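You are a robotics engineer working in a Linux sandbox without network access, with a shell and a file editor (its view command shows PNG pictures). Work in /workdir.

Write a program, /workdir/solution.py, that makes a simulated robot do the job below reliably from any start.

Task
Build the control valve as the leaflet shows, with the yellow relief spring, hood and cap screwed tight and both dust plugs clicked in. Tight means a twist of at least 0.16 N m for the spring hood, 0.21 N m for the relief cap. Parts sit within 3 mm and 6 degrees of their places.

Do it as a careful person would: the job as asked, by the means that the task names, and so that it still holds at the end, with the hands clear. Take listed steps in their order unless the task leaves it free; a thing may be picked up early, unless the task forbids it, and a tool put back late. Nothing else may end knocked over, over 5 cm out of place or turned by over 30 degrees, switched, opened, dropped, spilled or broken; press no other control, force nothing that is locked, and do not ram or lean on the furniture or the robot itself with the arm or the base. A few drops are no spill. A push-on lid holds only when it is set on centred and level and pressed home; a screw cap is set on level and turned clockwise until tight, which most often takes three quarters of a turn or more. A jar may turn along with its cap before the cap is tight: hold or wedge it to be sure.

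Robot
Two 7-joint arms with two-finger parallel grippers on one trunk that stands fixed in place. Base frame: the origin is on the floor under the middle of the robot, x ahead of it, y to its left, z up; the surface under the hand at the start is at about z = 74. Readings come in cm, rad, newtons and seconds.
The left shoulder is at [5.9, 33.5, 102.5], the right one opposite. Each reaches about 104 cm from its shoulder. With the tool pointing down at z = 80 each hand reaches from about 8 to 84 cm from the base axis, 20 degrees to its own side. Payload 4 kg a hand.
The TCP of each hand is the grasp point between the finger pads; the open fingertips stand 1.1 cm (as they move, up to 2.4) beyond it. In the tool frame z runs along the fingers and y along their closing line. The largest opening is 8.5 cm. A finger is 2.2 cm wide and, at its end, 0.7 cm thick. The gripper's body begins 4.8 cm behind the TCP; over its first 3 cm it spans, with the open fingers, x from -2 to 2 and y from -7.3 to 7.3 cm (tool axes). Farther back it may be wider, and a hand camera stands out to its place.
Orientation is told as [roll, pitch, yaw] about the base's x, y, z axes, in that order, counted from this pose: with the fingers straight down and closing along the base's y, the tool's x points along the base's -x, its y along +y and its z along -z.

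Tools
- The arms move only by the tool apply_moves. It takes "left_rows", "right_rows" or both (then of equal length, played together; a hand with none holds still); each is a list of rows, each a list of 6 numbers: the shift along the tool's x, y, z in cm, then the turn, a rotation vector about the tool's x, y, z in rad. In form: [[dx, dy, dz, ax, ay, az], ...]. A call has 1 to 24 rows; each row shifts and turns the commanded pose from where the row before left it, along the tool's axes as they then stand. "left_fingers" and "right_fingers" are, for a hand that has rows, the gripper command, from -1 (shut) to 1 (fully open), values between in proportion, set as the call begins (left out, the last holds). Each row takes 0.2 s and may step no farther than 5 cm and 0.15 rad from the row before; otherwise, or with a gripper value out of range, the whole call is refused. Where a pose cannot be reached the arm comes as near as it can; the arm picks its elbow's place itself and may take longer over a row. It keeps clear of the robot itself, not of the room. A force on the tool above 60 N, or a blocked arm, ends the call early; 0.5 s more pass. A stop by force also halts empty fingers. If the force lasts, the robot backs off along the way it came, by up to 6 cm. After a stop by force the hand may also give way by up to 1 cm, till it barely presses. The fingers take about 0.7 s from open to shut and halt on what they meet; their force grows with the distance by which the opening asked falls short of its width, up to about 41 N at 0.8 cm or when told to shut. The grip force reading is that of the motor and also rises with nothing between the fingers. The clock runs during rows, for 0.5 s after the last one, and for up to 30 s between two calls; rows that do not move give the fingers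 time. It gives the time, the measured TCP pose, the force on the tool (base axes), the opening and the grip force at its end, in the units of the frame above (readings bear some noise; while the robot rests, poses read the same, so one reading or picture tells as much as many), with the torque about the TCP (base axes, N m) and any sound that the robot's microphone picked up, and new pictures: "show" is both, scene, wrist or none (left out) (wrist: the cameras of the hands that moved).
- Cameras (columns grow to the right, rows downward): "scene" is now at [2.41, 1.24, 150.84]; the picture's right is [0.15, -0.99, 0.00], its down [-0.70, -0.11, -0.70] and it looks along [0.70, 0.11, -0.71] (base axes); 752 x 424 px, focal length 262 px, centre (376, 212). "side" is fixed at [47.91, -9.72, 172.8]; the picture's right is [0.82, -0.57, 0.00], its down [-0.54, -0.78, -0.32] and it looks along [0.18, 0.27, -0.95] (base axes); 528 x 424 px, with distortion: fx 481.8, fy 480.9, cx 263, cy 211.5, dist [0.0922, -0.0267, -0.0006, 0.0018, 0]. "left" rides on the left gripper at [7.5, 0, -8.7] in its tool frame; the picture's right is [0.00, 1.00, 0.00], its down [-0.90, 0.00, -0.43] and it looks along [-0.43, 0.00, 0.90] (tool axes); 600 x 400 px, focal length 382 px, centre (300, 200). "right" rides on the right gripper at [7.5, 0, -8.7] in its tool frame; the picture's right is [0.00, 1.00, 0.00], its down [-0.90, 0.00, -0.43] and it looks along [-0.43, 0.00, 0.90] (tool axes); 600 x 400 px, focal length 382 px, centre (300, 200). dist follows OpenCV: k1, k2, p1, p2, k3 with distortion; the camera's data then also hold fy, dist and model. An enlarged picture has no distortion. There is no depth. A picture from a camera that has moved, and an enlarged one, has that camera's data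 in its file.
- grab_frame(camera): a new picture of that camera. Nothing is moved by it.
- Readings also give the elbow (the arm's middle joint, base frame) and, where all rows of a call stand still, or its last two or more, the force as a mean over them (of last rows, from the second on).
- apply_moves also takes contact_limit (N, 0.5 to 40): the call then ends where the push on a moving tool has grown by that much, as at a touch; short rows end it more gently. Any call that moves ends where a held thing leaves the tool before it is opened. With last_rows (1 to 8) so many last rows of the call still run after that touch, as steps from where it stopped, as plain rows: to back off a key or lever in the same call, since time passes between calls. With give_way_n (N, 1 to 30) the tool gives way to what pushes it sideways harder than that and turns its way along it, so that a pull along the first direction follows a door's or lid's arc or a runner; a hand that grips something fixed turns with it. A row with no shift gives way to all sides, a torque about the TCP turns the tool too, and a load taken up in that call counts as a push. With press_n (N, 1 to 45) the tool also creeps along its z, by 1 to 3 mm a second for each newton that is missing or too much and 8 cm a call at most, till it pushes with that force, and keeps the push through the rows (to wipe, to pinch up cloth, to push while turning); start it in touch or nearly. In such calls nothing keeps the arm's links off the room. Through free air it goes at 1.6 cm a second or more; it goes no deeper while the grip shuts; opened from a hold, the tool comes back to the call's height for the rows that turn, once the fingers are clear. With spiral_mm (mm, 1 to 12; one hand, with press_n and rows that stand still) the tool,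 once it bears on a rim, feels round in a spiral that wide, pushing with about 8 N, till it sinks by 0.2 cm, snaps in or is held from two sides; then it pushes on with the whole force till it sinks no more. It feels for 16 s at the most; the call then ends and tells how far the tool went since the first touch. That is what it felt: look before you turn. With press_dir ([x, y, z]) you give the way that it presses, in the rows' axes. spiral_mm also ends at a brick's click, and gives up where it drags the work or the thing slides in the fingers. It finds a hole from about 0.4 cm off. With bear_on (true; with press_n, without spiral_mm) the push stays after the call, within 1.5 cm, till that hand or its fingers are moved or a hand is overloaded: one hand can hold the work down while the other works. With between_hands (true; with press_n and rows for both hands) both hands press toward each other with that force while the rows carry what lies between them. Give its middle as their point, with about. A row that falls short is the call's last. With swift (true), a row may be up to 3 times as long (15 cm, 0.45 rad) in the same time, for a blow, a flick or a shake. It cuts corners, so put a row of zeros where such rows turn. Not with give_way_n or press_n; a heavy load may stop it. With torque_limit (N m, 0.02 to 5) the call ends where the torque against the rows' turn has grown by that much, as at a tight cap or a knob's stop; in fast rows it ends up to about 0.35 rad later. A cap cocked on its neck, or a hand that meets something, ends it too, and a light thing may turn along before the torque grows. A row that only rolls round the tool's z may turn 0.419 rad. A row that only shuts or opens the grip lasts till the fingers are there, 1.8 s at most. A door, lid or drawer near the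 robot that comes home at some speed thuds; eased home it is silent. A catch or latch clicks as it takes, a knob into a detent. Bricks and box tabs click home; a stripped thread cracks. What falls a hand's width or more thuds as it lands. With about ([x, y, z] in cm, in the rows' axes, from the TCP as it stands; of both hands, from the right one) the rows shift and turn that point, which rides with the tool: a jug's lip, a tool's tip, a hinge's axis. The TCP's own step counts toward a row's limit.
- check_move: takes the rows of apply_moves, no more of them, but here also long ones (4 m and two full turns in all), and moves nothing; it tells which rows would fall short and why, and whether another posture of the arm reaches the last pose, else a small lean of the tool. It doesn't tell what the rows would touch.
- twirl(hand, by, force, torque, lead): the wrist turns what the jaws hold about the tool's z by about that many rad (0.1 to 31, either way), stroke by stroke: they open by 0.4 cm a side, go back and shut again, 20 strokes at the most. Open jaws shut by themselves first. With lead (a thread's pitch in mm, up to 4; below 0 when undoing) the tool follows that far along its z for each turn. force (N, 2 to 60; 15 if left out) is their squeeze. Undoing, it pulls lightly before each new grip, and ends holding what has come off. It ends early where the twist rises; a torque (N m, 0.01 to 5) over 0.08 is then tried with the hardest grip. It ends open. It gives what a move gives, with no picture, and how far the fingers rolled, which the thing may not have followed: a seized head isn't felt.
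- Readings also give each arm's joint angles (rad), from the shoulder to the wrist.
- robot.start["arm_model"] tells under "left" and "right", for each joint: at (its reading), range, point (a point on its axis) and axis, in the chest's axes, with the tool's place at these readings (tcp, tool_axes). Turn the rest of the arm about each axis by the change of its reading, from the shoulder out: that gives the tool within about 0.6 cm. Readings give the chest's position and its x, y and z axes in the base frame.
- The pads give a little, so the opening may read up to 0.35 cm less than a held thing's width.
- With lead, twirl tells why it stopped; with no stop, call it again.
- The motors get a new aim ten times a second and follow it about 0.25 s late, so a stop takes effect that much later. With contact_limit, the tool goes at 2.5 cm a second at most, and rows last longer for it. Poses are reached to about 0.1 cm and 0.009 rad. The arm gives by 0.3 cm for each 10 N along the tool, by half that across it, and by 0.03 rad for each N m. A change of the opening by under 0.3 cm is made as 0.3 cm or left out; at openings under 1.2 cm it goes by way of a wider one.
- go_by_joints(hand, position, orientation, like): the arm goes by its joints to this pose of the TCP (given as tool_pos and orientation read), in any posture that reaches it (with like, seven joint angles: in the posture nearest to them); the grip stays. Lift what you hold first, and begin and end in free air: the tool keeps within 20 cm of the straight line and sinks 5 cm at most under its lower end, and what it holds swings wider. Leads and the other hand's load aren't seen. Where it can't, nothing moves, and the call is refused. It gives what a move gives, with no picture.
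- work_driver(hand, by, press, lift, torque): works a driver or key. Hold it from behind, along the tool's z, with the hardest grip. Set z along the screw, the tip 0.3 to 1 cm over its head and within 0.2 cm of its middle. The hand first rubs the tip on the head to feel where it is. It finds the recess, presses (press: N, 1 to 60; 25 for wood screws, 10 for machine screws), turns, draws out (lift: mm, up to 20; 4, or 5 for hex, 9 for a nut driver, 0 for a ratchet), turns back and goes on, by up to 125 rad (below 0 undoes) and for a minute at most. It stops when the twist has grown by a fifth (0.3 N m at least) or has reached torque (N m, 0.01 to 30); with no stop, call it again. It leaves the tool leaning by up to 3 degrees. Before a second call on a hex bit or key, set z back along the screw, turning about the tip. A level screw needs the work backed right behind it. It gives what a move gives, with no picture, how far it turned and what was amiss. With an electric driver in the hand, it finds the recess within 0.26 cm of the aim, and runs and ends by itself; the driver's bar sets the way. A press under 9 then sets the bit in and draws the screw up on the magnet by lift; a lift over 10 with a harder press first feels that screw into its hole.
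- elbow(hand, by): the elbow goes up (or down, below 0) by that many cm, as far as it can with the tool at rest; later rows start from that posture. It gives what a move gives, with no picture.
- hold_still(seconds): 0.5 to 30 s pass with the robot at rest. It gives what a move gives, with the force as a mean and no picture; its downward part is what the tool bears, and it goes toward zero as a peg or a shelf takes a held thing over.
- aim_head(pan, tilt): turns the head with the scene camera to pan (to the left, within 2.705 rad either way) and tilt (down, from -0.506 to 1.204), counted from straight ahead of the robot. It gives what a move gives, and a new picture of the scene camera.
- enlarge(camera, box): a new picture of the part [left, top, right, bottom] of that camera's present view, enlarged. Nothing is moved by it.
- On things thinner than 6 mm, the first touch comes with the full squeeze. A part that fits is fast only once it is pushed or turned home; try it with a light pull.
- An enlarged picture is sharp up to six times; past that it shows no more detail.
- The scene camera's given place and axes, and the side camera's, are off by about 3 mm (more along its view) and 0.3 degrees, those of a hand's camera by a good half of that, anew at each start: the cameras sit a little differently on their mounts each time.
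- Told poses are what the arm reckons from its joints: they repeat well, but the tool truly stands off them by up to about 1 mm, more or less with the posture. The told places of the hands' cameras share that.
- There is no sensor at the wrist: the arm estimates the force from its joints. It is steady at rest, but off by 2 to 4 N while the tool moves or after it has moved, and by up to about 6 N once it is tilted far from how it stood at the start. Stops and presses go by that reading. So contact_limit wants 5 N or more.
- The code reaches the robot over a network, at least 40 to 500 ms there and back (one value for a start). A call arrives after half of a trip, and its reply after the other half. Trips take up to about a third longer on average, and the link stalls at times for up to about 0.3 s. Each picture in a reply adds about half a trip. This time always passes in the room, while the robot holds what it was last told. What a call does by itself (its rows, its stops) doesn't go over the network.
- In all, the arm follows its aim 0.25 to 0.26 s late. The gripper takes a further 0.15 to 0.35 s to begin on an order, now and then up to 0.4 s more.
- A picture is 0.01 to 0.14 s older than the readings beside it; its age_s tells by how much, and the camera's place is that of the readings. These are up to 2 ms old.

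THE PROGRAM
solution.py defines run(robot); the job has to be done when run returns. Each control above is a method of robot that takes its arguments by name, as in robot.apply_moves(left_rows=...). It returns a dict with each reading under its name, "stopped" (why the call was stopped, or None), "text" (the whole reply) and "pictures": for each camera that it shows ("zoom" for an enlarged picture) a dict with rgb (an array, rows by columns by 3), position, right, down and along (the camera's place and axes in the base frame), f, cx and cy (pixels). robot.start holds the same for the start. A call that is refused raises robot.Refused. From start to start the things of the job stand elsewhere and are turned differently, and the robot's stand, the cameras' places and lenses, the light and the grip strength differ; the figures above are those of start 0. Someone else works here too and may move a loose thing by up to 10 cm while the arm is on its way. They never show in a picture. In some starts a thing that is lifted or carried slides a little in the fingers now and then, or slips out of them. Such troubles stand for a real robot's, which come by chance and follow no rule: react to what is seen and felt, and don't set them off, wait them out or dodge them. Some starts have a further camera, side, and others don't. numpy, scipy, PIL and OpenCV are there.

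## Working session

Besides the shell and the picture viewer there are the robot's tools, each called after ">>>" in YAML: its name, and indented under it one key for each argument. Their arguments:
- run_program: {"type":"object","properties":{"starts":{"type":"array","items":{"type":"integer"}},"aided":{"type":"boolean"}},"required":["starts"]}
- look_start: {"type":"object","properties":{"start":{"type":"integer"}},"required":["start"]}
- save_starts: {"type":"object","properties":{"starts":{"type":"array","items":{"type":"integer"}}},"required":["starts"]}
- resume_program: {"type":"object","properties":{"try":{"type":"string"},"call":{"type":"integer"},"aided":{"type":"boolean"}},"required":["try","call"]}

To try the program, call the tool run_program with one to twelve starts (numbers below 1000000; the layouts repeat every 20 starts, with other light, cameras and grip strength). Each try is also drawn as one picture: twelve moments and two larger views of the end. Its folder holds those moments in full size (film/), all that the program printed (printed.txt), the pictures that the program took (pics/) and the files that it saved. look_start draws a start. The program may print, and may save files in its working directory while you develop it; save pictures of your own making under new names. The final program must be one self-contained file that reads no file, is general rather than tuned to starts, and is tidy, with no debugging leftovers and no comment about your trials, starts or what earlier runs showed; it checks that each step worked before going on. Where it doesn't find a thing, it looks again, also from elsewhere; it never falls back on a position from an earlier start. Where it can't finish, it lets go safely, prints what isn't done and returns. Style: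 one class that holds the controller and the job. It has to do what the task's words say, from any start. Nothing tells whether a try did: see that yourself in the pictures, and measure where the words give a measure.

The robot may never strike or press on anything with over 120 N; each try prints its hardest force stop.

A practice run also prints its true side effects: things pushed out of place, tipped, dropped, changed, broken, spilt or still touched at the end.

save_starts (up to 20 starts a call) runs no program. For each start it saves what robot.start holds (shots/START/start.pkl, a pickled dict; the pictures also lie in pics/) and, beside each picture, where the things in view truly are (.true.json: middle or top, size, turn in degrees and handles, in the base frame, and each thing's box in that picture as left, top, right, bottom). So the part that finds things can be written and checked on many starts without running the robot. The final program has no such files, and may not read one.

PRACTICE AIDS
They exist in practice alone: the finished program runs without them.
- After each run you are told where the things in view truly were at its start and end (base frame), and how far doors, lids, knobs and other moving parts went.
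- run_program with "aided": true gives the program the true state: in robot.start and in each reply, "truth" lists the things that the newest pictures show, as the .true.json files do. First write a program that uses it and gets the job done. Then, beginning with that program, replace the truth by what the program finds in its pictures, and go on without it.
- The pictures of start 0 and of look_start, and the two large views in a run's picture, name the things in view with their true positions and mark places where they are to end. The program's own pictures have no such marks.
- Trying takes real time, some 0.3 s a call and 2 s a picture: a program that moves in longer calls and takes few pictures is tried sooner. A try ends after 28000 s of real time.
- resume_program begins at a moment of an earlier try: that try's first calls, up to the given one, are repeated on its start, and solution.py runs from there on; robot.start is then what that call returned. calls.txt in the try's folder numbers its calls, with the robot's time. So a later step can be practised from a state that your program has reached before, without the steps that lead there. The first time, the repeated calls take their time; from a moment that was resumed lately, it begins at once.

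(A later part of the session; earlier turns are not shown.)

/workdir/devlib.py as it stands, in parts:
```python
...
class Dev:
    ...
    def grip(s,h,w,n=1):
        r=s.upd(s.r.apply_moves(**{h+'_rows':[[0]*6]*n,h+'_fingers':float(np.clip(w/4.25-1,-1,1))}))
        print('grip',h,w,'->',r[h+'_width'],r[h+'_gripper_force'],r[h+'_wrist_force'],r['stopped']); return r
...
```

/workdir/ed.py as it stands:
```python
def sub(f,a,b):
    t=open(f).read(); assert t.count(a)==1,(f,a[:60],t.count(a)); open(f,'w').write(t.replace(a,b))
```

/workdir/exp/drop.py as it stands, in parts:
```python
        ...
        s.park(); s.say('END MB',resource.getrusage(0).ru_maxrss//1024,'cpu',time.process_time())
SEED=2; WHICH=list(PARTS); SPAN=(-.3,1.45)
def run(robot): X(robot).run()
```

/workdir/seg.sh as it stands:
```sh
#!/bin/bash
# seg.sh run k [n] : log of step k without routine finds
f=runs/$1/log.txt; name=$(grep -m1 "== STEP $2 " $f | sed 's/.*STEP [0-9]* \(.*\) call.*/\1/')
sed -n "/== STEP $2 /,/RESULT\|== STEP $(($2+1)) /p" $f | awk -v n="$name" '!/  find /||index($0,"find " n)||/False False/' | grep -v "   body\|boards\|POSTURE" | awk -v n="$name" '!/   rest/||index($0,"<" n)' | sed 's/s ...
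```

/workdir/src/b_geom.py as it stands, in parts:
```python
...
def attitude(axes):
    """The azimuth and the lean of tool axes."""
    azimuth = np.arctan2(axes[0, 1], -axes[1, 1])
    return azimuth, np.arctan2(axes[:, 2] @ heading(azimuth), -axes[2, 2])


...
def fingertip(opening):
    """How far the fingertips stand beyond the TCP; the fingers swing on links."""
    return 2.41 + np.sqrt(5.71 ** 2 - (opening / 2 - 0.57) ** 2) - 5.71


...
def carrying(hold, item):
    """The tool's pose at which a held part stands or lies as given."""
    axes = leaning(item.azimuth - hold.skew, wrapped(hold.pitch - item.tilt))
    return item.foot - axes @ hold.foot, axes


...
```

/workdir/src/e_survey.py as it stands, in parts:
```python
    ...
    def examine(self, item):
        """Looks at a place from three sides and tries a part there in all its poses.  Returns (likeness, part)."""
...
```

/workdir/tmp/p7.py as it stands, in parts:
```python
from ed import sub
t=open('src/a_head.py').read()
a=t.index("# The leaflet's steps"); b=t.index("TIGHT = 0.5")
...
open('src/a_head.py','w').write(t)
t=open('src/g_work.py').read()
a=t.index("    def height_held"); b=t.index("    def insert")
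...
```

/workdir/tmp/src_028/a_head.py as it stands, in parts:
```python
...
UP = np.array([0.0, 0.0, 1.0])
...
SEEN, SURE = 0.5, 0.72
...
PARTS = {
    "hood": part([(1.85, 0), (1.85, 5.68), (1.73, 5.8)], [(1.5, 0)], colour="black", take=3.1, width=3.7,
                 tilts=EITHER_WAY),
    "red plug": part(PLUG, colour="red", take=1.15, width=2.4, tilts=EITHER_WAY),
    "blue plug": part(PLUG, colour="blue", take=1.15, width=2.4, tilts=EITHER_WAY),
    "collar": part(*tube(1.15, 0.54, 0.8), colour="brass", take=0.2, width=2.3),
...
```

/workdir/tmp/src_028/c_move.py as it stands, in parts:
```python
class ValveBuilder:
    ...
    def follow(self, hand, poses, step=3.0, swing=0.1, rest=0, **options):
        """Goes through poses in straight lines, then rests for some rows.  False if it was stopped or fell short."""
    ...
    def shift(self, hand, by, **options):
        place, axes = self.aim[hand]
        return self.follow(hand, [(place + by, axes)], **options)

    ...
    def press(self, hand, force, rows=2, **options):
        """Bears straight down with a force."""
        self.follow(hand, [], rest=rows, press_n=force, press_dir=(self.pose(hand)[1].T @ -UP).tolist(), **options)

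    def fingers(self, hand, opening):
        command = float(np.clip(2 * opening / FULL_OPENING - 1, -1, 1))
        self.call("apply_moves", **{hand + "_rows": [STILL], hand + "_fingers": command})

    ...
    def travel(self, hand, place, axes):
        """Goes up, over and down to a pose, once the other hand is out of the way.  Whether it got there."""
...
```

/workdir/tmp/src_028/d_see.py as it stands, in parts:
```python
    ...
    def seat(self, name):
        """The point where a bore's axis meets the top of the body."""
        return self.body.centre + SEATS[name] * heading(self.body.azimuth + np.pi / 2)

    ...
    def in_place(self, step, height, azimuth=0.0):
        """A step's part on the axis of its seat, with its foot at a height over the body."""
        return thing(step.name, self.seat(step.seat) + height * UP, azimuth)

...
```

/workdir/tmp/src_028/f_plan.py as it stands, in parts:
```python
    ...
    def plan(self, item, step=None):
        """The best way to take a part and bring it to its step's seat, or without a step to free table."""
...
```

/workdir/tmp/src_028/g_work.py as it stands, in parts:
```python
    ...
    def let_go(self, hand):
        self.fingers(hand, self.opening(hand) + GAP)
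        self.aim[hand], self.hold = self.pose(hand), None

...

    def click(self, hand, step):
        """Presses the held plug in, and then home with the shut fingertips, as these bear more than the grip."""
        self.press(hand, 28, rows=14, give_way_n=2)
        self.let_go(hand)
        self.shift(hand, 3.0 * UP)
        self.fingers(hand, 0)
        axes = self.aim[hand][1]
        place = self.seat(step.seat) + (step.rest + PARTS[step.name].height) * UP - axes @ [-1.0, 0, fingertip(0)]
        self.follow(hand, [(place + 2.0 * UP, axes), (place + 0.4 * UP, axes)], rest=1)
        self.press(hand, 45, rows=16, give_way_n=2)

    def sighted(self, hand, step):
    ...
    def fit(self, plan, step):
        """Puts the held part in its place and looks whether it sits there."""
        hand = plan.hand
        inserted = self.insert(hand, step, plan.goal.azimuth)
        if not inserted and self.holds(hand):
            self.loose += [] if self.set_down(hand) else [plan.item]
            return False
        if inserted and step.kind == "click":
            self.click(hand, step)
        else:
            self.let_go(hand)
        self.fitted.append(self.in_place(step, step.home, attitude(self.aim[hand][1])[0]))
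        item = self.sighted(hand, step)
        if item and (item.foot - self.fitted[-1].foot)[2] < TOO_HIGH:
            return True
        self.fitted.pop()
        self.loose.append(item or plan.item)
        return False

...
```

```bash
cd /workdir && cat > tmp/e7.py <<'EOF'
from ed import sub
sub('src/g_work.py','''    def click(self, hand, step):
        """Presses the held plug in, and then home with the shut fingertips, as these bear more than the grip."""
        self.press(hand, 28, rows=14, give_way_n=2)
        self.let_go(hand)
        self.shift(hand, 3.0 * UP)
        self.fingers(hand, 0)
        axes = self.aim[hand][1]
        place = self.seat(step.seat) + (step.rest + PARTS[step.name].height) * UP - axes @ [-1.0, 0, fingertip(0)]
        self.follow(hand, [(place + 2.0 * UP, axes), (place + 0.4 * UP, axes)], rest=1)
        self.press(hand, 45, rows=16, give_way_n=2)
''','''    def in_port(self, step):
        """Whether a plug that has left the fingers stands in the mouth of its port."""
        likeness, item = self.examine(self.in_place(step, step.rest))
        return likeness > SEEN and item.tilt < 0.5 and np.hypot(*(item.foot - self.seat(step.seat))[:2]) < 0.45

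    def push_home(self, hand, step, axes):
        """Rights a plug and presses it home with the shut fingertips, as these bear more than the grip."""
        place = self.seat(step.seat) + PARTS[step.name].height * UP - axes @ [-1.0, 0, fingertip(0)]
        if self.travel(hand, place + 2.0 * UP, axes):
            self.fingers(hand, 0)
            self.follow(hand, [(place + 0.4 * UP, axes)], rest=1)
            self.press(hand, 8, rows=10, give_way_n=2)
            self.press(hand, 45, rows=16, give_way_n=2)
''')
sub('src/g_work.py','''        if inserted and step.kind == "click":
            self.click(hand, step)
        else:
            self.let_go(hand)
        self.fitted.append(self.in_place(step, step.home, attitude(self.aim[hand][1])[0]))
''','''        if inserted and step.kind == "click":
            self.press(hand, 28, rows=14, give_way_n=2)
        self.let_go(hand)
        if step.kind == "click" and (inserted or self.in_port(step)):
            self.push_home(hand, step, carrying(plan.hold, plan.goal)[1])
        self.fitted.append(self.in_place(step, step.home, attitude(self.aim[hand][1])[0]))
''')
sub('src/a_head.py','colour="red", take=1.15','colour="red", take=0.95')
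sub('src/a_head.py','colour="blue", take=1.15','colour="blue", take=0.95')
EOF
PYTHONPATH=. python3 tmp/e7.py; sed -i 's/^SEED=2; WHICH=list(PARTS); SPAN=(-.3,1.45)/SEED=3; WHICH=list(PARTS); SPAN=(1.0,1.5)/' exp/drop.py; tail -2 exp/drop.py; ./mk.sh dev exp/drop.py
```

```text
SEED=3; WHICH=list(PARTS); SPAN=(1.0,1.5)
def run(robot): X(robot).run()
1623 solution.py
```

>>> run_program:
  starts: [20,21,22,23,24,25,26,27]
  aided: true

```text
start 20: the program ran to its end; ended at 1868 s after 1056 calls; force stops 0; side effects: cv collar0 on the floor; picture: runs/031_start20/film.png
truly, at the start (base frame, cm): valve spool middle [74.4, 31.1, 80.0], turned -66.0 degrees; spring collar middle [68.0, 28.3, 76.8], turned -66.0 degrees; centring spring middle [72.2, 36.2, 77.6], turned -66.0 degrees; spring collar middle [65.8, 33.4, 76.8], turned -66.0 degrees; relief poppet middle [84.9, 16.8, 76.1], turned -176.0 degrees; yellow relief spring middle [73.6, -23.6, 77.9], turned -112.0 degrees; copper washer middle [71.1, -10.8, 77.3], turned -112.0 degrees; spring hood middle [69.2, 41.0, 79.3], turned -66.0 degrees; relief cap middle [69.1, -15.9, 78.2], turned -112.0 degrees; red dust plug middle [63.6, 38.5, 77.3], turned -66.0 degrees; blue dust plug middle [67.1, -21.0, 77.3], turned -112.0 degrees
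truly, at the end (base frame, cm): valve spool middle [71.0, 13.2, 81.1], turned 149.0 degrees; spring collar middle [104.9, 39.0, 1.2], turned 9.0 degrees; centring spring middle [71.0, 13.2, 84.4], turned 16.0 degrees; spring collar middle [71.0, 13.2, 82.8], turned -104.0 degrees; relief poppet middle [84.9, 16.8, 76.1], turned -176.0 degrees; yellow relief spring middle [73.6, -23.6, 77.9], turned -112.0 degrees; copper washer middle [71.1, -10.8, 77.3], turned -112.0 degrees; spring hood middle [69.2, 41.0, 79.3], turned -66.0 degrees; relief cap middle [69.1, -15.9, 78.2], turned -112.0 degrees; red dust plug middle [63.6, 38.5, 77.3], turned -66.0 degrees; blue dust plug middle [67.1, -21.0, 77.3], turned -112.0 degrees; spool parts board middle [68.7, 34.7, 75.8], turned -66.0 degrees; relief parts board middle [72.1, -17.1, 75.9], turned -112.0 degrees; green relief spring middle [75.6, -18.5, 77.9], turned -112.0 degrees

start 21: the program ran to its end; ended at 811 s after 391 calls; force stops 0; side effects: none; picture: runs/031_start21/film.png
truly, at the start (base frame, cm): valve spool middle [74.5, 27.3, 80.0], turned -79.0 degrees; spring collar middle [67.6, 26.0, 76.8], turned -79.0 degrees; centring spring middle [73.5, 32.7, 77.6], turned -79.0 degrees; spring collar middle [66.6, 31.4, 76.8], turned -79.0 degrees; relief poppet middle [84.9, 3.9, 76.1], turned 92.0 degrees; yellow relief spring middle [75.8, -25.9, 77.9], turned -98.0 degrees; copper washer middle [70.4, -14.0, 77.3], turned -98.0 degrees; spring hood middle [71.7, 38.1, 79.3], turned -79.0 degrees; relief cap middle [69.6, -19.5, 78.2], turned -98.0 degrees; red dust plug middle [65.6, 36.9, 77.3], turned -79.0 degrees; blue dust plug middle [68.8, -24.9, 77.3],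 turned -98.0 degrees; relief parts board middle [72.8, -19.9, 75.9], turned -98.0 degrees
truly, at the end (base frame, cm): valve spool middle [91.8, 12.6, 74.8], turned 173.0 degrees; spring collar middle [67.6, 26.0, 76.8], turned -79.0 degrees; centring spring middle [73.5, 32.7, 77.6], turned -79.0 degrees; spring collar middle [66.6, 31.4, 76.8], turned -79.0 degrees; relief poppet middle [84.9, 3.9, 76.1], turned 92.0 degrees; yellow relief spring middle [75.8, -25.9, 77.9], turned -98.0 degrees; copper washer middle [70.4, -14.0, 77.3], turned -98.0 degrees; spring hood middle [71.7, 38.1, 79.3], turned -79.0 degrees; relief cap middle [69.6, -19.5, 78.2], turned -98.0 degrees; red dust plug middle [65.6, 36.9, 77.3], turned -79.0 degrees; blue dust plug middle [68.8, -24.9, 77.3], turned -98.0 degrees; spool parts board middle [69.8, 32.0, 75.8], turned -79.0 degrees; relief parts board middle [72.8, -19.9, 75.9], turned -98.0 degrees; green relief spring middle [76.5, -20.5, 77.9], turned -98.0 degrees

start 22: the program ran to its end; ended at 839 s after 594 calls; force stops 0; side effects: none; picture: runs/031_start22/film.png
truly, at the start (base frame, cm): valve spool middle [70.7, 25.1, 80.0], turned -55.0 degrees; spring collar middle [65.0, 21.1, 76.8], turned -55.0 degrees; centring spring middle [67.5, 29.6, 77.6], turned -55.0 degrees; spring collar middle [61.8, 25.6, 76.8], turned -55.0 degrees; relief poppet middle [77.8, 5.7, 76.1], turned 153.0 degrees; yellow relief spring middle [74.2, -32.4, 77.9], turned -77.0 degrees; copper washer middle [64.9, -23.2, 77.3], turned -77.0 degrees; spring hood middle [63.6, 33.7, 79.3], turned -55.0 degrees; relief cap middle [66.1, -28.6, 78.2], turned -77.0 degrees; red dust plug middle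 [58.5, 30.2, 77.3], turned -55.0 degrees; blue dust plug middle [67.4, -33.9, 77.3], turned -77.0 degrees; relief parts board middle [69.3, -27.9, 75.9], turned -77.0 degrees; green relief spring middle [73.0, -27.0, 77.9], turned -77.0 degrees; spool parts board middle [64.4, 27.4, 75.8], turned -55.0 degrees
truly, at the end (base frame, cm): valve spool middle [71.0, 3.2, 81.1], turned -61.0 degrees; spring collar middle [71.0, 3.2, 83.6], turned 13.0 degrees; centring spring middle [67.5, 29.6, 77.6], turned -55.0 degrees; spring collar middle [71.0, 3.1, 82.8], turned -84.0 degrees; relief poppet middle [56.1, 0.0, 76.1], turned 116.0 degrees; yellow relief spring middle [74.2, -32.4, 77.9], turned -77.0 degrees; copper washer middle [64.9, -23.2, 77.3], turned -77.0 degrees; spring hood middle [63.6, 33.7, 79.3], turned -55.0 degrees; relief cap middle [66.1, -28.6, 78.2], turned -77.0 degrees; red dust plug middle [58.5, 30.2, 77.3], turned -55.0 degrees; blue dust plug middle [67.4, -33.9, 77.3], turned -77.0 degrees; spool parts board middle [64.4, 27.4, 75.8], turned -55.0 degrees; relief parts board middle [69.3, -27.9, 75.9], turned -77.0 degrees; green relief spring middle [73.0, -27.0, 77.9], turned -77.0 degrees

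start 23: the program ran to its end; ended at 548 s after 401 calls; force stops 0; side effects: cv spool on the floor; picture: runs/031_start23/film.png
truly, at the start (base frame, cm): valve spool middle [71.9, 21.8, 80.0], turned -57.0 degrees; spring collar middle [66.0, 18.0, 76.8], turned -57.0 degrees; centring spring middle [68.9, 26.4, 77.6], turned -57.0 degrees; spring collar middle [63.0, 22.6, 76.8], turned -57.0 degrees; relief poppet middle [70.2, -9.7, 76.1], turned -106.0 degrees; yellow relief spring middle [74.3, -36.0, 77.9], turned -112.0 degrees; copper washer middle [71.9, -23.1, 77.3], turned -112.0 degrees; spring hood middle [65.1, 30.6, 79.3], turned -57.0 degrees; relief cap middle [69.9, -28.2, 78.2], turned -112.0 degrees; red dust plug middle [59.9, 27.2, 77.3], turned -57.0 degrees; blue dust plug middle [67.8, -33.3, 77.3], turned -112.0 degrees; relief parts board middle [72.8, -29.5, 75.9], turned -112.0 degrees; green relief spring middle [76.3, -30.9, 77.9], turned -112.0 degrees; spool parts board middle [65.7, 24.3, 75.8], turned -57.0 degrees
truly, at the end (base frame, cm): valve spool middle [30.5, -13.7, 0.8], turned -129.0 degrees; spring collar middle [61.1, 0.3, 75.2], turned -82.0 degrees; centring spring middle [85.6, 3.7, 74.8], turned 1.0 degrees; spring collar middle [76.0, 3.1, 82.8], turned -87.0 degrees; relief poppet middle [70.2, -9.7, 76.1], turned -106.0 degrees; yellow relief spring middle [74.3, -36.0, 77.9], turned -112.0 degrees; copper washer middle [71.9, -23.1, 77.3], turned -112.0 degrees; spring hood middle [65.1, 30.6, 79.3], turned -57.0 degrees; relief cap middle [69.9, -28.2, 78.2], turned -112.0 degrees; red dust plug middle [59.9, 27.2, 77.3], turned -57.0 degrees; blue dust plug middle [67.8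, -33.3, 77.3], turned -112.0 degrees; spool parts board middle [65.7, 24.3, 75.8], turned -57.0 degrees; relief parts board middle [72.8, -29.5, 75.9], turned -112.0 degrees; green relief spring middle [76.3, -30.9, 77.9], turned -112.0 degrees

start 24: the program ran to its end; ended at 1071 s after 622 calls; force stops 0; side effects: none; picture: runs/031_start24/film.png
truly, at the start (base frame, cm): valve spool middle [72.2, 26.4, 80.0], turned -61.0 degrees; spring collar middle [66.1, 22.9, 76.8], turned -61.0 degrees; centring spring middle [69.5, 31.1, 77.6], turned -61.0 degrees; spring collar middle [63.4, 27.7, 76.8], turned -61.0 degrees; relief poppet middle [53.9, -8.2, 76.1], turned 141.0 degrees; yellow relief spring middle [61.6, -25.1, 77.9], turned -103.0 degrees; copper washer middle [57.3, -12.7, 77.3], turned -103.0 degrees; spring hood middle [66.1, 35.6, 79.3], turned -61.0 degrees; relief cap middle [56.1, -18.1, 78.2], turned -103.0 degrees; red dust plug middle [60.7, 32.6, 77.3], turned -61.0 degrees; blue dust plug middle [54.8, -23.5, 77.3], turned -103.0 degrees; green relief spring middle [62.9, -19.7, 77.9], turned -103.0 degrees; relief parts board middle [59.2, -18.8, 75.9], turned -103.0 degrees; spool parts board middle [66.2, 29.3, 75.8], turned -61.0 degrees
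truly, at the end (base frame, cm): valve spool middle [71.0, 8.2, 81.1], turned -77.0 degrees; spring collar middle [71.0, 8.2, 86.0], turned -136.0 degrees; centring spring middle [71.1, 8.2, 84.4], turned -150.0 degrees; spring collar middle [71.0, 8.2, 82.8], turned -64.0 degrees; relief poppet middle [71.0, 1.8, 82.3], turned -155.0 degrees; yellow relief spring middle [81.4, 4.7, 74.5], turned 170.0 degrees; copper washer middle [57.3, -12.7, 77.3], turned -103.0 degrees; spring hood middle [71.0, 8.2, 84.9], turned -80.0 degrees; relief cap middle [56.1, -18.1, 78.2], turned -103.0 degrees; red dust plug middle [60.7, 32.6, 77.3], turned -61.0 degrees; blue dust plug middle [54.8, -23.5, 77.3], turned -103.0 degrees; green relief spring middle [62.9, -19.7, 77.9], turned -103.0 degrees; relief parts board middle [59.2, -18.8, 75.9], turned -103.0 degrees; spool parts board middle [66.2, 29.3, 75.8], turned -61.0 degrees

start 25: the program ran to its end; ended at 502 s after 329 calls; force stops 0; side effects: none; picture: runs/031_start25/film.png
truly, at the start (base frame, cm): valve spool middle [70.0, 29.0, 80.0], turned -86.0 degrees; spring collar middle [63.0, 28.5, 76.8], turned -86.0 degrees; centring spring middle [69.6, 34.5, 77.6], turned -86.0 degrees; spring collar middle [62.6, 34.0, 76.8], turned -86.0 degrees; relief poppet middle [60.2, 7.1, 76.1], turned -142.0 degrees; yellow relief spring middle [72.8, -28.3, 77.9], turned -71.0 degrees; copper washer middle [62.7, -20.2, 77.3], turned -71.0 degrees; spring hood middle [68.5, 40.0, 79.3], turned -86.0 degrees; relief cap middle [64.4, -25.4, 78.2], turned -71.0 degrees; red dust plug middle [62.3, 39.6, 77.3], turned -86.0 degrees; blue dust plug middle [66.2, -30.6, 77.3], turned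 -71.0 degrees; green relief spring middle [71.1, -23.1, 77.9], turned -71.0 degrees; relief parts board middle [67.5, -24.3, 75.9], turned -71.0 degrees; spool parts board middle [65.8, 34.2, 75.8], turned -86.0 degrees
truly, at the end (base frame, cm): valve spool middle [71.0, 8.2, 81.1], turned -78.0 degrees; spring collar middle [71.0, 8.2, 82.8], turned -122.0 degrees; centring spring middle [70.9, 8.2, 84.4], turned 180.0 degrees; spring collar middle [76.9, 1.5, 74.9], turned 69.0 degrees; relief poppet middle [60.2, 7.1, 76.1], turned -142.0 degrees; yellow relief spring middle [72.8, -28.3, 77.9], turned -71.0 degrees; copper washer middle [62.7, -20.2, 77.3], turned -71.0 degrees; spring hood middle [68.5, 40.0, 79.3], turned -86.0 degrees; relief cap middle [64.4, -25.4, 78.2], turned -71.0 degrees; red dust plug middle [62.3, 39.6, 77.3], turned -86.0 degrees; blue dust plug middle [66.2, -30.6, 77.3], turned -71.0 degrees; spool parts board middle [65.8, 34.2, 75.8], turned -86.0 degrees; relief parts board middle [67.5, -24.3, 75.9], turned -71.0 degrees; green relief spring middle [71.1, -23.1, 77.9], turned -71.0 degrees

start 26: the program ran to its end; ended at 1731 s after 1121 calls; force stops 0; side effects: none; picture: runs/031_start26/film.png
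truly, at the start (base frame, cm): valve spool middle [70.2, 25.6, 80.0], turned -70.0 degrees; spring collar middle [63.6, 23.2, 76.8], turned -70.0 degrees; centring spring middle [68.3, 30.8, 77.6], turned -70.0 degrees; spring collar middle [61.7, 28.4, 76.8], turned -70.0 degrees; relief poppet middle [62.6, -18.0, 76.1], turned 21.0 degrees; yellow relief spring middle [77.8, -30.1, 77.9], turned -90.0 degrees; copper washer middle [70.8, -19.1, 77.3], turned -90.0 degrees; spring hood middle [65.6, 35.7, 79.3], turned -70.0 degrees; relief cap middle [70.8, -24.6, 78.2], turned -90.0 degrees; red dust plug middle [59.8, 33.6, 77.3], turned -70.0 degrees; blue dust plug middle [70.8, -30.1, 77.3], turned -90.0 degrees; relief parts board middle [74.0, -24.6, 75.9], turned -90.0 degrees; green relief spring middle [77.8, -24.6, 77.9], turned -90.0 degrees
truly, at the end (base frame, cm): valve spool middle [71.0, 8.2, 81.1], turned -78.0 degrees; spring collar middle [71.0, 8.2, 82.8], turned 31.0 degrees; centring spring middle [71.0, 8.2, 84.4], turned -149.0 degrees; spring collar middle [70.9, 8.2, 86.6], turned -72.0 degrees; relief poppet middle [71.0, 1.8, 82.3], turned 98.0 degrees; yellow relief spring middle [71.0, 1.8, 83.1], turned 178.0 degrees; copper washer middle [77.6, 2.3, 74.1], turned 70.0 degrees; spring hood middle [71.0, 8.2, 84.9], turned -113.0 degrees; relief cap middle [70.8, -24.6, 78.2], turned -90.0 degrees; red dust plug middle [59.8, 33.6, 77.3], turned -70.0 degrees; blue dust plug middle [70.8, -30.1, 77.3], turned -90.0 degrees; spool parts board middle [64.7, 29.5, 75.8], turned -70.0 degrees; relief parts board middle [74.0, -24.6, 75.9], turned -90.0 degrees; green relief spring middle [77.8, -24.6, 77.9], turned -90.0 degrees

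start 27: the program ran to its end; ended at 903 s after 494 calls; force stops 0; side effects: none; picture: runs/031_start27/film.png
truly, at the start (base frame, cm): valve spool middle [59.9, 17.0, 80.0], turned -110.0 degrees; spring collar middle [53.3, 19.4, 76.8], turned -110.0 degrees; centring spring middle [61.8, 22.2, 77.6], turned -110.0 degrees; spring collar middle [55.2, 24.6, 76.8], turned -110.0 degrees; relief poppet middle [58.9, -25.5, 76.1], turned 115.0 degrees; yellow relief spring middle [80.7, -24.6, 77.9], turned -89.0 degrees; copper washer middle [73.6, -13.7, 77.3], turned -89.0 degrees; spring hood middle [62.9, 27.7, 79.3], turned -110.0 degrees; relief cap middle [73.7, -19.2, 78.2], turned -89.0 degrees; red dust plug middle [57.1, 29.8, 77.3], turned -110.0 degrees; blue dust plug middle [73.7, -24.7, 77.3], turned -89.0 degrees; spool parts board middle [58.2, 23.5, 75.8], turned -110.0 degrees
truly, at the end (base frame, cm): valve spool middle [37.2, -18.6, 74.8], turned -120.0 degrees; spring collar middle [53.3, 19.4, 76.8], turned -110.0 degrees; centring spring middle [61.8, 22.2, 77.6], turned -110.0 degrees; spring collar middle [55.2, 24.6, 76.8], turned -110.0 degrees; relief poppet middle [58.9, -25.5, 76.1], turned 115.0 degrees; yellow relief spring middle [80.7, -24.6, 77.9], turned -89.0 degrees; copper washer middle [73.6, -13.7, 77.3], turned -89.0 degrees; spring hood middle [62.9, 27.7, 79.3], turned -110.0 degrees; relief cap middle [73.7, -19.2, 78.2], turned -89.0 degrees; red dust plug middle [57.1, 29.8, 77.3], turned -110.0 degrees; blue dust plug middle [73.7, -24.7, 77.3], turned -89.0 degrees; spool parts board middle [58.2, 23.5, 75.8], turned -110.0 degrees; relief parts board middle [76.9, -19.2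, 75.9], turned -89.0 degrees; green relief spring middle [80.7, -19.1, 77.9], turned -89.0 degrees
```

```bash
cd /workdir; for s in 20 21 22 23 24 25 26 27; do echo "--- $s"; grep "DROP\|RESULT\|CRASH" runs/031_start$s/log.txt | cut -c1-110 | awk '/DROP/{d=$0;next}{print d" || "$3,$4,$5,$6; d=""}'; done
```

```text
--- 20
[169] DROP spool 1.15 (((53.30 24.20 74.80) 90)) || spool True 319.50 
[486] DROP collar 1.17 (((65.80 33.40 76.80) 0)) || collar True 377.80 
[867] DROP centring spring 1.22 (((78.90 27.40 74.80) 90)) || centring spring True 532.40
 || collar False 495.60 
--- 21
[176] DROP spool 1.24 (((70.90 8.00 87.90) 3)) || spool False 655.70 
--- 22
[174] DROP spool 1.11 (((71.00 3.20 81.10) 0)) || spool True 29.60 
[202] DROP collar 1.30 (((71.00 3.30 86.60) 18)) || collar False 657.90 
--- 23
[146] DROP spool 1.08 (((75.40 2.50 87.90) 2)) || spool True 40.10 
[184] DROP collar 1.21 (((92.20 6.50 75.20) 90)) || collar True 141.30 
[330] DROP centring spring 1.43 (((85.60 3.70 74.80) 90)) || centring spring False 241.50
--- 24
[267] DROP spool 1.44 (((71.00 8.20 81.10) 0)) || spool True 41.70 
[302] DROP collar 1.38 (((71.00 8.20 82.80) 0)) || collar True 33.30 
[341] DROP centring spring 1.35 (((71.00 8.10 84.40) 0)) || centring spring True 40.00
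[375] DROP collar 1.39 (((47.90 -10.40 74.40) 180)) || collar True 182.00 
[561] DROP hood 1.50 (((71.00 8.20 84.90) 0)) || hood True 36.90 
[598] DROP poppet 1.03 (((71.60 2.40 84.70) 0)) || poppet True 192.80 
[788] DROP yellow spring 1.25 (((82.90 3.90 75.60) 32)) || yellow spring False 305.80
--- 25
[238] DROP spool 1.20 (((71.00 8.20 81.10) 0)) || spool True 33.80 
[269] DROP collar 1.22 (((76.90 1.50 74.90) 27)) || collar True 185.50 
[457] DROP centring spring 1.35 (((70.90 8.20 84.40) 0)) || centring spring True 33.70
 || collar False 37.70 
--- 26
[218] DROP spool 1.16 (((70.40 8.80 87.40) 9)) || spool True 38.80 
[251] DROP collar 1.39 (((64.10 15.50 74.40) 0)) || collar True 160.40 
[416] DROP centring spring 1.07 (((87.00 -4.30 75.20) 0)) || centring spring True 171.10
[585] DROP collar 1.48 (((70.90 8.20 88.20) 0)) || collar True 33.80 
[627] DROP hood 1.17 (((71.00 8.20 84.90) 0)) || hood True 99.10 
[719] DROP poppet 1.03 (((86.30 5.60 74.50) 96)) || poppet True 540.50 
[1257] DROP yellow spring 1.11 (((72.80 -4.10 81.90) 90)) || yellow spring True 226.90
[1486] DROP washer 1.42 (((71.20 1.90 82.40) 36)) || washer False 267.70 
--- 27
[159] DROP spool 1.28 (((71.00 8.10 87.90) 6)) || spool False 763.40 
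```

```bash
cd /workdir && W=150; export W; echo "=== 20"; ./seg.sh 031_start20 3 22; echo "=== 21"; ./seg.sh 031_start21 0 32;  echo "=== 22"; ./seg.sh 031_start22 1 32
```

```text
=== 20
[1368] == STEP 3 collar call 758 cpu 268
[1368] SURVEY collar
[1452] exam v315 <collar [70.71,13.14,83.9] a126 t12> 0.23 E[0.33,0.09,-1.49] t0 0:0.00 90:0.17 F:0.33 3s
[1452] find collar False False ((0.02 0.02) (0.02 0.02)) 4s
[1554] exam v342 <collar [70.92,13.42,83.89] a172 t18> 0.17 E[0.27,-0.16,-1.47] t0 0:0.00 90:0.12 F:0.27 3s
[1566] exam v345 <collar [34.91,20.07,73.77] a14 t0> 0.00 E[21.69,25.72,2.63] t0 0:0.00 90:0.00 F:0.00 2s
[1576] exam v348 <collar [34.8,35.05,73.75] a14 t0> 0.00 E[30.74,-4.31,2.65] t0 0:0.00 90:0.00 F:0.00 2s
[1589] exam v351 <collar [34.91,-49.77,73.96] a152 t0> 0.00 E[0.52,72.58,8.44] t0 0:0.00 90:0.00 F:0.00 2s
[1600] exam v354 <collar [34.9,-17.16,73.78] a166 t0> 0.00 E[44.12,10.0,14.42] t0 0:0.00 90:0.00 F:0.00 2s
[1609] exam v357 <collar [33.65,0.51,74.87] a46 t90> 0.07 E[31.63,-17.62,13.73] t0 0:0.00 90:0.07 F:0.00 2s
[1609] find collar False False ((0.05 0.02) (0.12 0.12)) 17s
[1609] SURVEY collar
[1693] exam v384 <collar [70.85,13.14,83.9] a-146 t21> 0.18 E[0.22,0.21,-1.47] t0 0:0.00 90:0.12 F:0.28 3s
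[1693] find collar False False ((0.03 0.02) (0.02 0.01)) 4s
[1797] exam v411 <collar [71.03,13.18,82.56] a-1 t90> 0.28 E[-0.42,-0.11,0.24] t0 0:0.00 90:0.28 F:0.30 3s
[1808] exam v414 <collar [34.79,34.95,73.72] a14 t0> 0.00 E[30.75,-4.24,2.68] t0 0:0.00 90:0.00 F:0.00 2s
[1827] exam v417 <collar [34.89,-17.4,73.88] a166 t0> 0.00 E[44.23,10.26,14.32] t0 0:0.00 90:0.00 F:0.00 2s
[1838] exam v420 <collar [34.9,-49.37,73.95] a166 t0> 0.00 E[0.04,72.23,8.45] t0 0:0.00 90:0.00 F:0.00 2s
[1851] exam v423 <collar [34.85,19.18,73.93] a14 t0> 0.00 E[21.31,26.56,2.47] t0 0:0.00 90:0.00 F:0.00 2s
[1863] exam v426 <collar [34.9,-16.87,73.78] a166 t0> 0.00 E[44.03,9.46,14.42] t0 0:0.00 90:0.00 F:0.00 2s
[1863] find collar False False ((0.05 0.02) (0.10 0.10)) 18s
[1863] FAILED collar
=== 21
[143] == STEP 0 spool call 83 cpu 27
[150] rest v38 <spool [74.51,27.28,74.5] a0 t0> 0.88 [0.0,-0.01,0.0] E[-0.01,0.02,0.0] t0
[150] pick <spool [74.51,27.28,74.5] a0 t0> left cost 0.01 pitch 0.33 w 1.00 from <spool [74.51,27.28,74.5] a-7 t0> to <spool [70.97,8.15,75.72] a-22 
[157] rest v40 <spool [74.53,27.26,74.5] a0 t0> 0.97 [0.02,-0.01,0.0] E[-0.04,0.03,0.0] t0
[166] picked True 1.00 [-0.12,0.85,-0.4,1.22,0.41,0.82,-0.21]
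[176] DROP spool 1.24 (((70.90 8.00 87.90) 3))
[186] sighted v43 spool None q 0.35 E[17.81,11.68,-6.42] t90
[198] exam v44 <spool [72.56,27.42,74.66] a0 t0> 0.00 E[20.47,-13.06,-5.36] t90 0:0.00 90:0.00 F:0.00 10s
[198] SURVEY spool
[311] exam v71 <spool [72.6,13.26,82.19] a-107 t90> 0.18 E[20.02,-7.36,-7.39] t90 0:0.11 90:0.18 F:0.23 9s
[327] exam v74 <spool [91.84,5.13,75.0] a86 t90> 0.45 E[0.47,1.98,-0.2] t90 0:0.29 90:0.45 F:0.45 7s
[348] exam v77 <spool [93.23,9.27,75.02] a102 t90> 0.38 E[0.1,-2.07,-0.22] t90 0:0.20 90:0.38 F:0.46 7s
[362] exam v80 <spool [90.97,19.39,74.87] a-85 t90> 0.36 E[0.6,-1.21,-0.07] t90 0:0.23 90:0.36 F:0.39 7s
[377] exam v83 <spool [94.56,15.13,75.22] a-106 t90> 0.34 E[-1.91,2.38,-0.42] t90 0:0.14 90:0.34 F:0.41 8s
[393] exam v86 <spool [91.94,7.0,74.83] a86 t90> 0.46 E[-0.55,0.01,-0.07] t90 0:0.15 90:0.34 F:0.56 9s
[393] find spool False False ((0.09 0.04) (0.03 0.03) (0.13 0.13)) 64s
[505] exam v113 <spool [72.62,13.25,82.17] a-108 t90> 0.18 E[20.07,-7.37,-7.37] t90 0:0.12 90:0.18 F:0.24 10s
[522] exam v116 <spool [91.84,5.12,75.04] a86 t90> 0.43 E[0.48,1.99,-0.24] t90 0:0.27 90:0.43 F:0.43 9s
[544] exam v119 <spool [92.77,19.32,75.1] a-95 t90> 0.47 E[-0.28,-1.31,-0.3] t90 0:0.15 90:0.47 F:0.41 9s
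[561] exam v122 <spool [92.18,8.33,74.71] a99 t90> 0.36 E[0.71,-1.05,0.09] t90 0:0.19 90:0.36 F:0.37 8s
[576] exam v125 <spool [91.95,7.0,74.91] a86 t90> 0.45 E[-0.58,0.01,-0.11] t90 0:0.13 90:0.34 F:0.55 7s
[590] exam v128 <spool [91.7,5.18,74.94] a85 t90> 0.45 E[-0.9,1.76,-0.14] t90 0:0.24 90:0.45 F:0.45 7s
[590] find spool False False ((0.08 0.07) (0.09 0.07) (0.13 0.13)) 160s
[590] SURVEY spool
[697] exam v155 <spool [72.58,13.25,82.3] a-108 t90> 0.19 E[20.09,-7.44,-7.5] t90 0:0.13 90:0.19 F:0.23 8s
[712] exam v158 <spool [91.91,5.1,74.92] a86 t90> 0.40 E[0.41,2.05,-0.12] t90 0:0.28 90:0.40 F:0.43 7s
[732] exam v161 <spool [90.93,19.36,74.87] a-85 t90> 0.36 E[0.6,-1.19,-0.07] t90 0:0.23 90:0.36 F:0.41 8s
[748] exam v164 <spool [92.82,19.35,74.92] a-95 t90> 0.51 E[-0.33,-1.35,-0.12] t90 0:0.21 90:0.51 F:0.42 8s
[763] exam v167 <spool [66.44,16.2,81.69] a0 t0> 0.22 E[25.32,3.84,-12.39] t90 0:0.22 90:0.22 F:0.32 11s
[782] exam v170 <spool [92.06,7.02,74.85] a88 t90> 0.45 E[-0.46,-0.02,-0.05] t90 0:0.20 90:0.45 F:0.39 7s
[782] find spool <spool [92.82,19.35,74.92] a-95 t90> E[-0.27,-1.36,-0.12] t90 ((0.10 0.04) (0.04 0.03) (0.14 0.14)) 66s
[792] rest v173 <spool [92.82,19.35,74.92] a-95 t90> 0.26 [0.0,0.0,0.0] E[-0.28,-1.36,-0.12] t90
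=== 22
[178] == STEP 1 collar call 120 cpu 30
[181] rest v45 <collar [61.69,25.73,76.34] a0 t0> 0.85 [-0.03,0.05,0.0] E[0.13,-0.11,0.06] t0
[181] pick <collar [61.69,25.73,76.34] a0 t0> left cost 11.08 pitch 0.33 w 2.30 from <collar [61.69,25.73,76.34] a7 t0> to <collar [71.02,3.34,82.34] 
[186] rest v47 <collar [61.74,25.71,76.34] a0 t0> 0.87 [0.05,-0.02,0.0] E[0.05,-0.12,0.06] t0
[192] picked True 2.28 [0.04,0.7,-0.22,1.77,0.62,0.43,-0.86]
[202] DROP collar 1.30 (((71.00 3.30 86.60) 18))
[206] sighted v48 collar 3.75 q 0.68 E[0.0,-0.04,3.86] t18
[208] rest v49 <collar [64.89,21.22,76.34] a0 t0> 0.90 [0.07,-0.07,0.0] E[0.13,-0.1,0.06] t0
[208] pick <collar [64.89,21.22,76.34] a0 t0> left cost 13.60 pitch 0.25 w 2.30 from <collar [64.89,21.22,76.34] a-15 t0> to <collar [71.02,3.34,82.34
[214] rest v51 <collar [64.99,21.19,76.34] a0 t0> 0.72 [0.1,-0.03,0.0] E[0.03,-0.09,0.06] t0
[222] picked True 2.23 [-0.18,0.89,-0.66,1.52,0.78,0.74,-0.51]
[233] ! row 15 (left): CONTACT
[234] ! row 4 (left): CONTACT
[234] lowered collar True [-0.01,-0.01,1.78] [0.2,1.5,4.4]
[238] sighted v53 collar 0.70 q 0.93 E[-0.03,-0.11,0.06] t0
[240] rest v54 <collar [71.02,3.34,86.09] a-22 t0> 0.34 [0.0,0.0,0.0] E[0.0,-0.04,0.11] t18
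[245] exam v55 <collar [71.27,3.29,84.07] a172 t47> 0.43 E[0.08,-0.11,-1.54] t0 0:0.00 90:0.05 F:0.53 3s
[245] SURVEY collar
[311] exam v82 <collar [74.49,-32.99,77.5] a40 t90> 0.27 E[-3.21,35.99,5.3] t0 0:0.27 90:0.27 F:0.30 3s
[320] exam v85 <collar [65.04,-27.68,77.78] a-20 t90> 0.21 E[8.52,30.34,5.02] t0 0:0.13 90:0.21 F:0.25 3s
[331] exam v88 <collar [73.9,-32.8,77.65] a36 t90> 0.28 E[-2.73,35.81,5.15] t0 0:0.25 90:0.28 F:0.32 2s
[339] exam v91 <collar [65.7,-28.36,77.19] a157 t90> 0.20 E[8.04,30.88,5.61] t0 0:0.00 90:0.20 F:0.23 2s
[339] find collar False False ((0.21 0.15) (0.20 0.10)) 12s
[353] exam v94 <collar [71.09,3.27,83.19] a-162 t2> 0.82 E[-0.1,-0.02,-0.79] t0 0:0.00 90:0.46 F:0.92 3s
[353] find collar <collar [71.09,3.27,83.19] a-162 t2> E[-0.1,-0.02,-0.79] t0 ((0.02 0.01) (0.02 0.01)) 4s
[443] exam v121 <collar [73.94,-32.89,77.54] a35 t90> 0.29 E[-2.78,35.9,5.26] t0 0:0.28 90:0.29 F:0.32 4s
[459] exam v124 <collar [74.97,-32.36,76.29] a0 t0> 0.28 E[-3.41,35.62,6.11] t0 0:0.28 90:0.28 F:0.30 2s
[468] exam v127 <collar [34.71,-9.87,73.64] a152 t0> 0.00 E[34.77,-9.78,14.86] t1 0:0.00 90:0.00 F:0.00 2s
[480] exam v130 <collar [34.85,26.03,73.64] a14 t0> 0.00 E[26.15,6.11,14.66] t0 0:0.00 90:0.00 F:0.00 2s
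[490] exam v133 <collar [65.79,-28.14,77.77] a157 t90> 0.19 E[8.05,30.64,5.03] t0 0:0.00 90:0.19 F:0.27 2s
[500] exam v136 <collar [34.47,7.97,75.09] a136 t90> 0.01 E[28.1,-18.04,3.81] t0 0:0.00 90:0.01 F:0.00 2s
[515] exam v139 <collar [35.0,-26.06,73.71] a166 t0> 0.00 E[42.1,19.48,8.69] t0 0:0.00 90:0.00 F:0.00 2s
```

```bash
cd /workdir && W=150; export W; echo "=== 23"; ./seg.sh 031_start23 2 26; echo "=== 24"; ./seg.sh 031_start24 6 22;  echo "=== 25"; ./seg.sh 031_start25 1 22; ./seg.sh 031_start25 3 8
```

```text
=== 23
[301] == STEP 2 centring spring call 215 cpu 50
[303] rest v83 <centring spring [68.88,26.38,76.45] a0 t0> 0.87 [0.04,0.03,0.0] E[0.01,0.02,-0.0] t0
[303] pick <centring spring [68.88,26.38,76.45] a0 t0> right cost 11.00 pitch 0.70 w 1.65 from <centring spring [68.88,26.38,76.45] a68 t0> to <centri
[313] rest v85 <centring spring [68.86,26.37,76.45] a0 t0> 1.00 [-0.02,-0.01,0.0] E[0.05,-0.02,-0.0] t0
[320] picked True 1.68 [0.45,1.25,-0.57,0.8,0.21,0.56,0.55]
[326] ! heard: thud
[330] DROP centring spring 1.43 (((85.60 3.70 74.80) 90))
[340] sighted v88 centring spring None q 0.01 E[8.73,-3.93,-9.6] t90
[355] exam v89 <centring spring [68.76,26.78,76.29] a0 t0> 0.00 E[19.35,-21.02,-2.64] t90 0:0.00 90:0.00 F:0.00 3s
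[355] SURVEY centring spring
[423] exam v116 <collar [73.93,-35.93,77.75] a-3 t90> 0.29 E[0.21,39.09,5.05] t0 0:0.28 90:0.29 F:0.33 3s
[432] exam v119 <collar [91.98,6.08,75.11] a71 t90> 0.82 E[0.1,0.0,0.09] t90 0:0.38 90:0.82 1s
[445] exam v122 <centring spring [85.54,2.54,74.76] a91 t90> 0.83 E[0.08,-0.03,0.04] t90 0:0.48 90:0.83 1s
[445] find centring spring <centring spring [85.54,2.54,74.76] a91 t90> E[0.08,-0.03,0.04] t90 ((0.35 0.31) (0.54 0.34)) 2s
[450] rest v125 <centring spring [85.52,2.54,74.76] a91 t90> 0.78 [-0.02,-0.0,0.0] E[0.09,-0.03,0.04] t90
[450] pick <collar [91.98,6.08,75.11] a71 t90> left cost 85.87 pitch -0.82 w 1.00 ROUGH90 from <collar [92.24,6.83,75.11] a71 t-90> to <collar [61.44,
[469] picked True 0.81 [0.1,1.32,-0.63,0.77,1.03,0.49,-0.51]
[469] SET DOWN collar
[479] ! row 18 (left): CONTACT
[494] rest v127 <centring spring [85.65,2.51,74.76] a91 t90> 0.75 [0.12,-0.03,0.0] E[-0.04,0.03,0.04] t90
[497] rest v129 <centring spring [85.66,2.48,74.76] a91 t90> 0.72 [0.02,-0.03,0.0] E[-0.07,0.05,0.04] t90
[500] rest v131 <centring spring [85.63,2.48,74.76] a91 t90> 0.74 [-0.03,-0.0,0.0] E[-0.04,0.07,0.04] t90
[503] rest v133 <centring spring [85.63,2.48,74.76] a91 t90> 0.73 [-0.0,0.0,0.0] E[-0.03,0.07,0.04] t90
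[506] rest v135 <centring spring [85.63,2.48,74.76] a91 t90> 0.75 [-0.0,0.0,0.0] E[-0.03,0.06,0.04] t90
[510] rest v137 <centring spring [85.63,2.47,74.76] a91 t90> 0.77 [0.0,-0.01,0.0] E[-0.04,0.07,0.04] t90
[513] rest v139 <centring spring [85.64,2.52,74.76] a91 t90> 0.76 [0.02,0.04,0.0] E[-0.03,0.03,0.04] t90
=== 24
[758] == STEP 6 yellow spring call 436 cpu 105
[761] rest v149 <yellow spring [61.7,-25.04,76.25] a0 t0> 0.95 [-0.03,0.02,0.0] E[-0.11,-0.04,0.19] t0
[761] pick <yellow spring [61.7,-25.04,76.25] a0 t0> right cost 9.23 pitch 0.33 w 1.10 from <yellow spring [61.7,-25.04,76.25] a0 t0> to <yellow sprin
[768] rest v151 <yellow spring [61.63,-25.08,76.25] a0 t0> 0.91 [-0.07,-0.04,0.0] E[-0.03,-0.02,0.19] t0
[777] picked True 1.08 [0.12,0.66,-0.08,1.78,0.28,0.38,-0.41]
[788] DROP yellow spring 1.25 (((82.90 3.90 75.60) 32))
[799] sighted v154 yellow spring None q 0.00 E[11.43,-3.73,-7.41] t32
[808] exam v155 <yellow spring [61.96,-25.07,76.22] a0 t0> 0.00 E[24.99,25.56,-2.08] t32 0:0.00 90:0.00 F:0.00 3s
[808] SURVEY yellow spring
[902] exam v182 <yellow spring [82.29,3.43,74.22] a42 t31> 0.71 E[0.06,-0.01,0.12] t32 0:0.41 90:0.49 F:0.81 3s
[916] exam v185 <yellow spring [70.71,1.97,81.35] a0 t0> 0.00 E[10.1,7.09,-7.21] t32 0:0.00 90:0.00 F:0.00 3s
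[916] find yellow spring <yellow spring [82.29,3.43,74.22] a42 t31> E[0.06,-0.0,0.12] t32 ((0.19 0.17) (0.18 0.17)) 7s
[922] rest v188 <yellow spring [82.23,3.43,74.22] a42 t31> 0.88 [-0.06,0.0,0.0] E[0.12,0.01,0.12] t32
[922] pick <yellow spring [82.23,3.43,74.22] a42 t31> right cost 18.14 pitch 1.14 w 1.10 from <yellow spring [82.23,3.43,74.22] a42 t31> to <yellow sp
[933] rest v189 <yellow spring [82.36,3.41,74.22] a42 t31> 0.92 [0.13,-0.02,0.0] E[-0.02,0.0,0.12] t32
[938] TRUTH MOVED yellow relief spring [83.1,4.0,75.5] -> [81.3,4.7,74.6] tilt 90
[942] picked False 1.20 [0.24,1.25,-0.4,0.8,0.22,0.57,0.31]
[950] exam v190 <yellow spring [81.17,3.29,74.64] a79 t94> 0.66 E[-0.05,0.0,-0.04] t90 0:0.30 90:0.55 F:0.76 3s
[963] exam v194 <yellow spring [81.19,3.3,74.58] a80 t90> 0.61 E[-0.06,-0.02,-0.08] t90 0:0.35 90:0.61 F:0.70 2s
[975] exam v198 <yellow spring [81.2,3.29,74.53] a80 t90> 0.59 E[-0.06,-0.0,-0.03] t90 0:0.35 90:0.59 F:0.66 2s
[988] exam v202 <yellow spring [81.17,3.28,74.59] a80 t90> 0.58 E[-0.03,-0.01,-0.09] t90 0:0.36 90:0.58 F:0.63 2s
[1004] exam v206 <yellow spring [81.72,6.1,74.13] a-102 t75> 0.55 E[-0.04,-0.0,-0.01] t90 0:0.33 90:0.53 F:0.65 2s
=== 25
[241] == STEP 1 collar call 134 cpu 65
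[245] rest v57 <collar [62.59,33.89,76.29] a0 t0> 0.93 [-0.03,0.04,0.0] E[0.01,0.11,0.11] t0
[245] pick <collar [62.59,33.89,76.29] a0 t0> left cost 10.84 pitch 0.33 w 2.30 from <collar [62.59,33.89,76.29] a38 t0> to <collar [70.97,8.04,82.29]
[251] rest v59 <collar [62.63,33.91,76.29] a0 t0> 0.89 [0.04,0.01,0.0] E[0.03,0.09,0.11] t0
[259] picked True 2.28 [0.11,0.72,0.01,1.69,0.44,0.53,-1.13]
[269] DROP collar 1.22 (((76.90 1.50 74.90) 27))
[277] sighted v62 collar None q 0.05 E[0.4,-0.11,5.71] t0
[280] rest v63 <collar [62.98,28.38,76.29] a0 t0> 0.88 [0.06,-0.11,0.0] E[0.01,0.12,0.11] t0
[280] neigh v64 <collar [62.63,33.91,76.29] a0 t0> 0.00 [0.0,0.0,0.0] E[0.06,0.1,0.11] t0
[280] SURVEY collar
[341] find collar <collar [62.98,28.38,76.29] a0 t0> E[0.02,0.12,0.11] t0 ((0.55 0.32)) 1s
[362] exam v89 <collar [76.72,1.48,74.35] a-3 t28> 0.74 E[0.0,0.03,0.2] t27 0:0.37 90:0.36 F:0.84 3s
[362] find collar <collar [76.72,1.48,74.35] a-3 t28> E[0.0,0.03,0.2] t27 ((0.32 0.01) (0.17 0.10)) 4s
[370] rest v92 <collar [62.95,28.4,76.29] a0 t0> 0.90 [-0.03,0.02,0.0] E[0.04,0.11,0.11] t0
[370] pick <collar [62.95,28.4,76.29] a0 t0> left cost 10.60 pitch 0.25 w 2.30 from <collar [62.95,28.4,76.29] a-7 t0> to <collar [70.97,8.04,82.29] a
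[376] rest v93 <collar [63.03,28.44,76.29] a0 t0> 0.80 [0.07,0.04,0.0] E[-0.04,0.06,0.11] t0
[383] ! row 5 (left): the held thing left the tool
[384] picked False 1.20 [-0.16,0.76,-0.36,1.65,0.45,0.55,-0.3]
[391] exam v94 <collar [63.01,28.39,76.2] a0 t0> 0.90 E[-0.02,0.11,0.2] t0 0:0.90 90:0.35 1s
[391] pick <collar [63.01,28.39,76.2] a0 t0> left cost 11.44 pitch 0.25 w 2.30 from <collar [63.01,28.39,76.2] a15 t0> to <collar [70.97,8.04,82.29] a
[399] rest v98 <collar [63.03,28.41,76.2] a0 t0> 0.89 [0.03,0.02,0.0] E[-0.01,0.1,0.2] t0
[406] ! row 8 (left): CONTACT
[460] == STEP 3 collar call 280 cpu 90
[463] rest v105 <collar [76.66,1.43,74.35] a-3 t28> 0.91 [-0.07,-0.05,0.0] E[0.02,0.09,0.2] t27
[466] rest v107 <collar [76.65,1.44,74.35] a-3 t28> 0.87 [-0.01,0.01,0.0] E[0.03,0.09,0.2] t27
[470] rest v109 <collar [76.65,1.44,74.35] a-3 t28> 0.88 [0.0,-0.0,0.0] E[0.02,0.09,0.2] t27
[473] rest v111 <collar [76.66,1.43,74.35] a-3 t28> 0.87 [0.01,-0.01,0.0] E[0.01,0.1,0.2] t27
[476] rest v113 <collar [76.66,1.43,74.35] a-3 t28> 0.88 [-0.0,0.0,0.0] E[0.01,0.1,0.2] t27
[479] rest v115 <collar [76.66,1.42,74.35] a-3 t28> 0.88 [-0.0,-0.0,0.0] E[0.01,0.1,0.2] t27
[482] rest v117 <collar [76.66,1.42,74.35] a-3 t28> 0.88 [-0.0,-0.01,0.0] E[0.01,0.11,0.2] t27
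```

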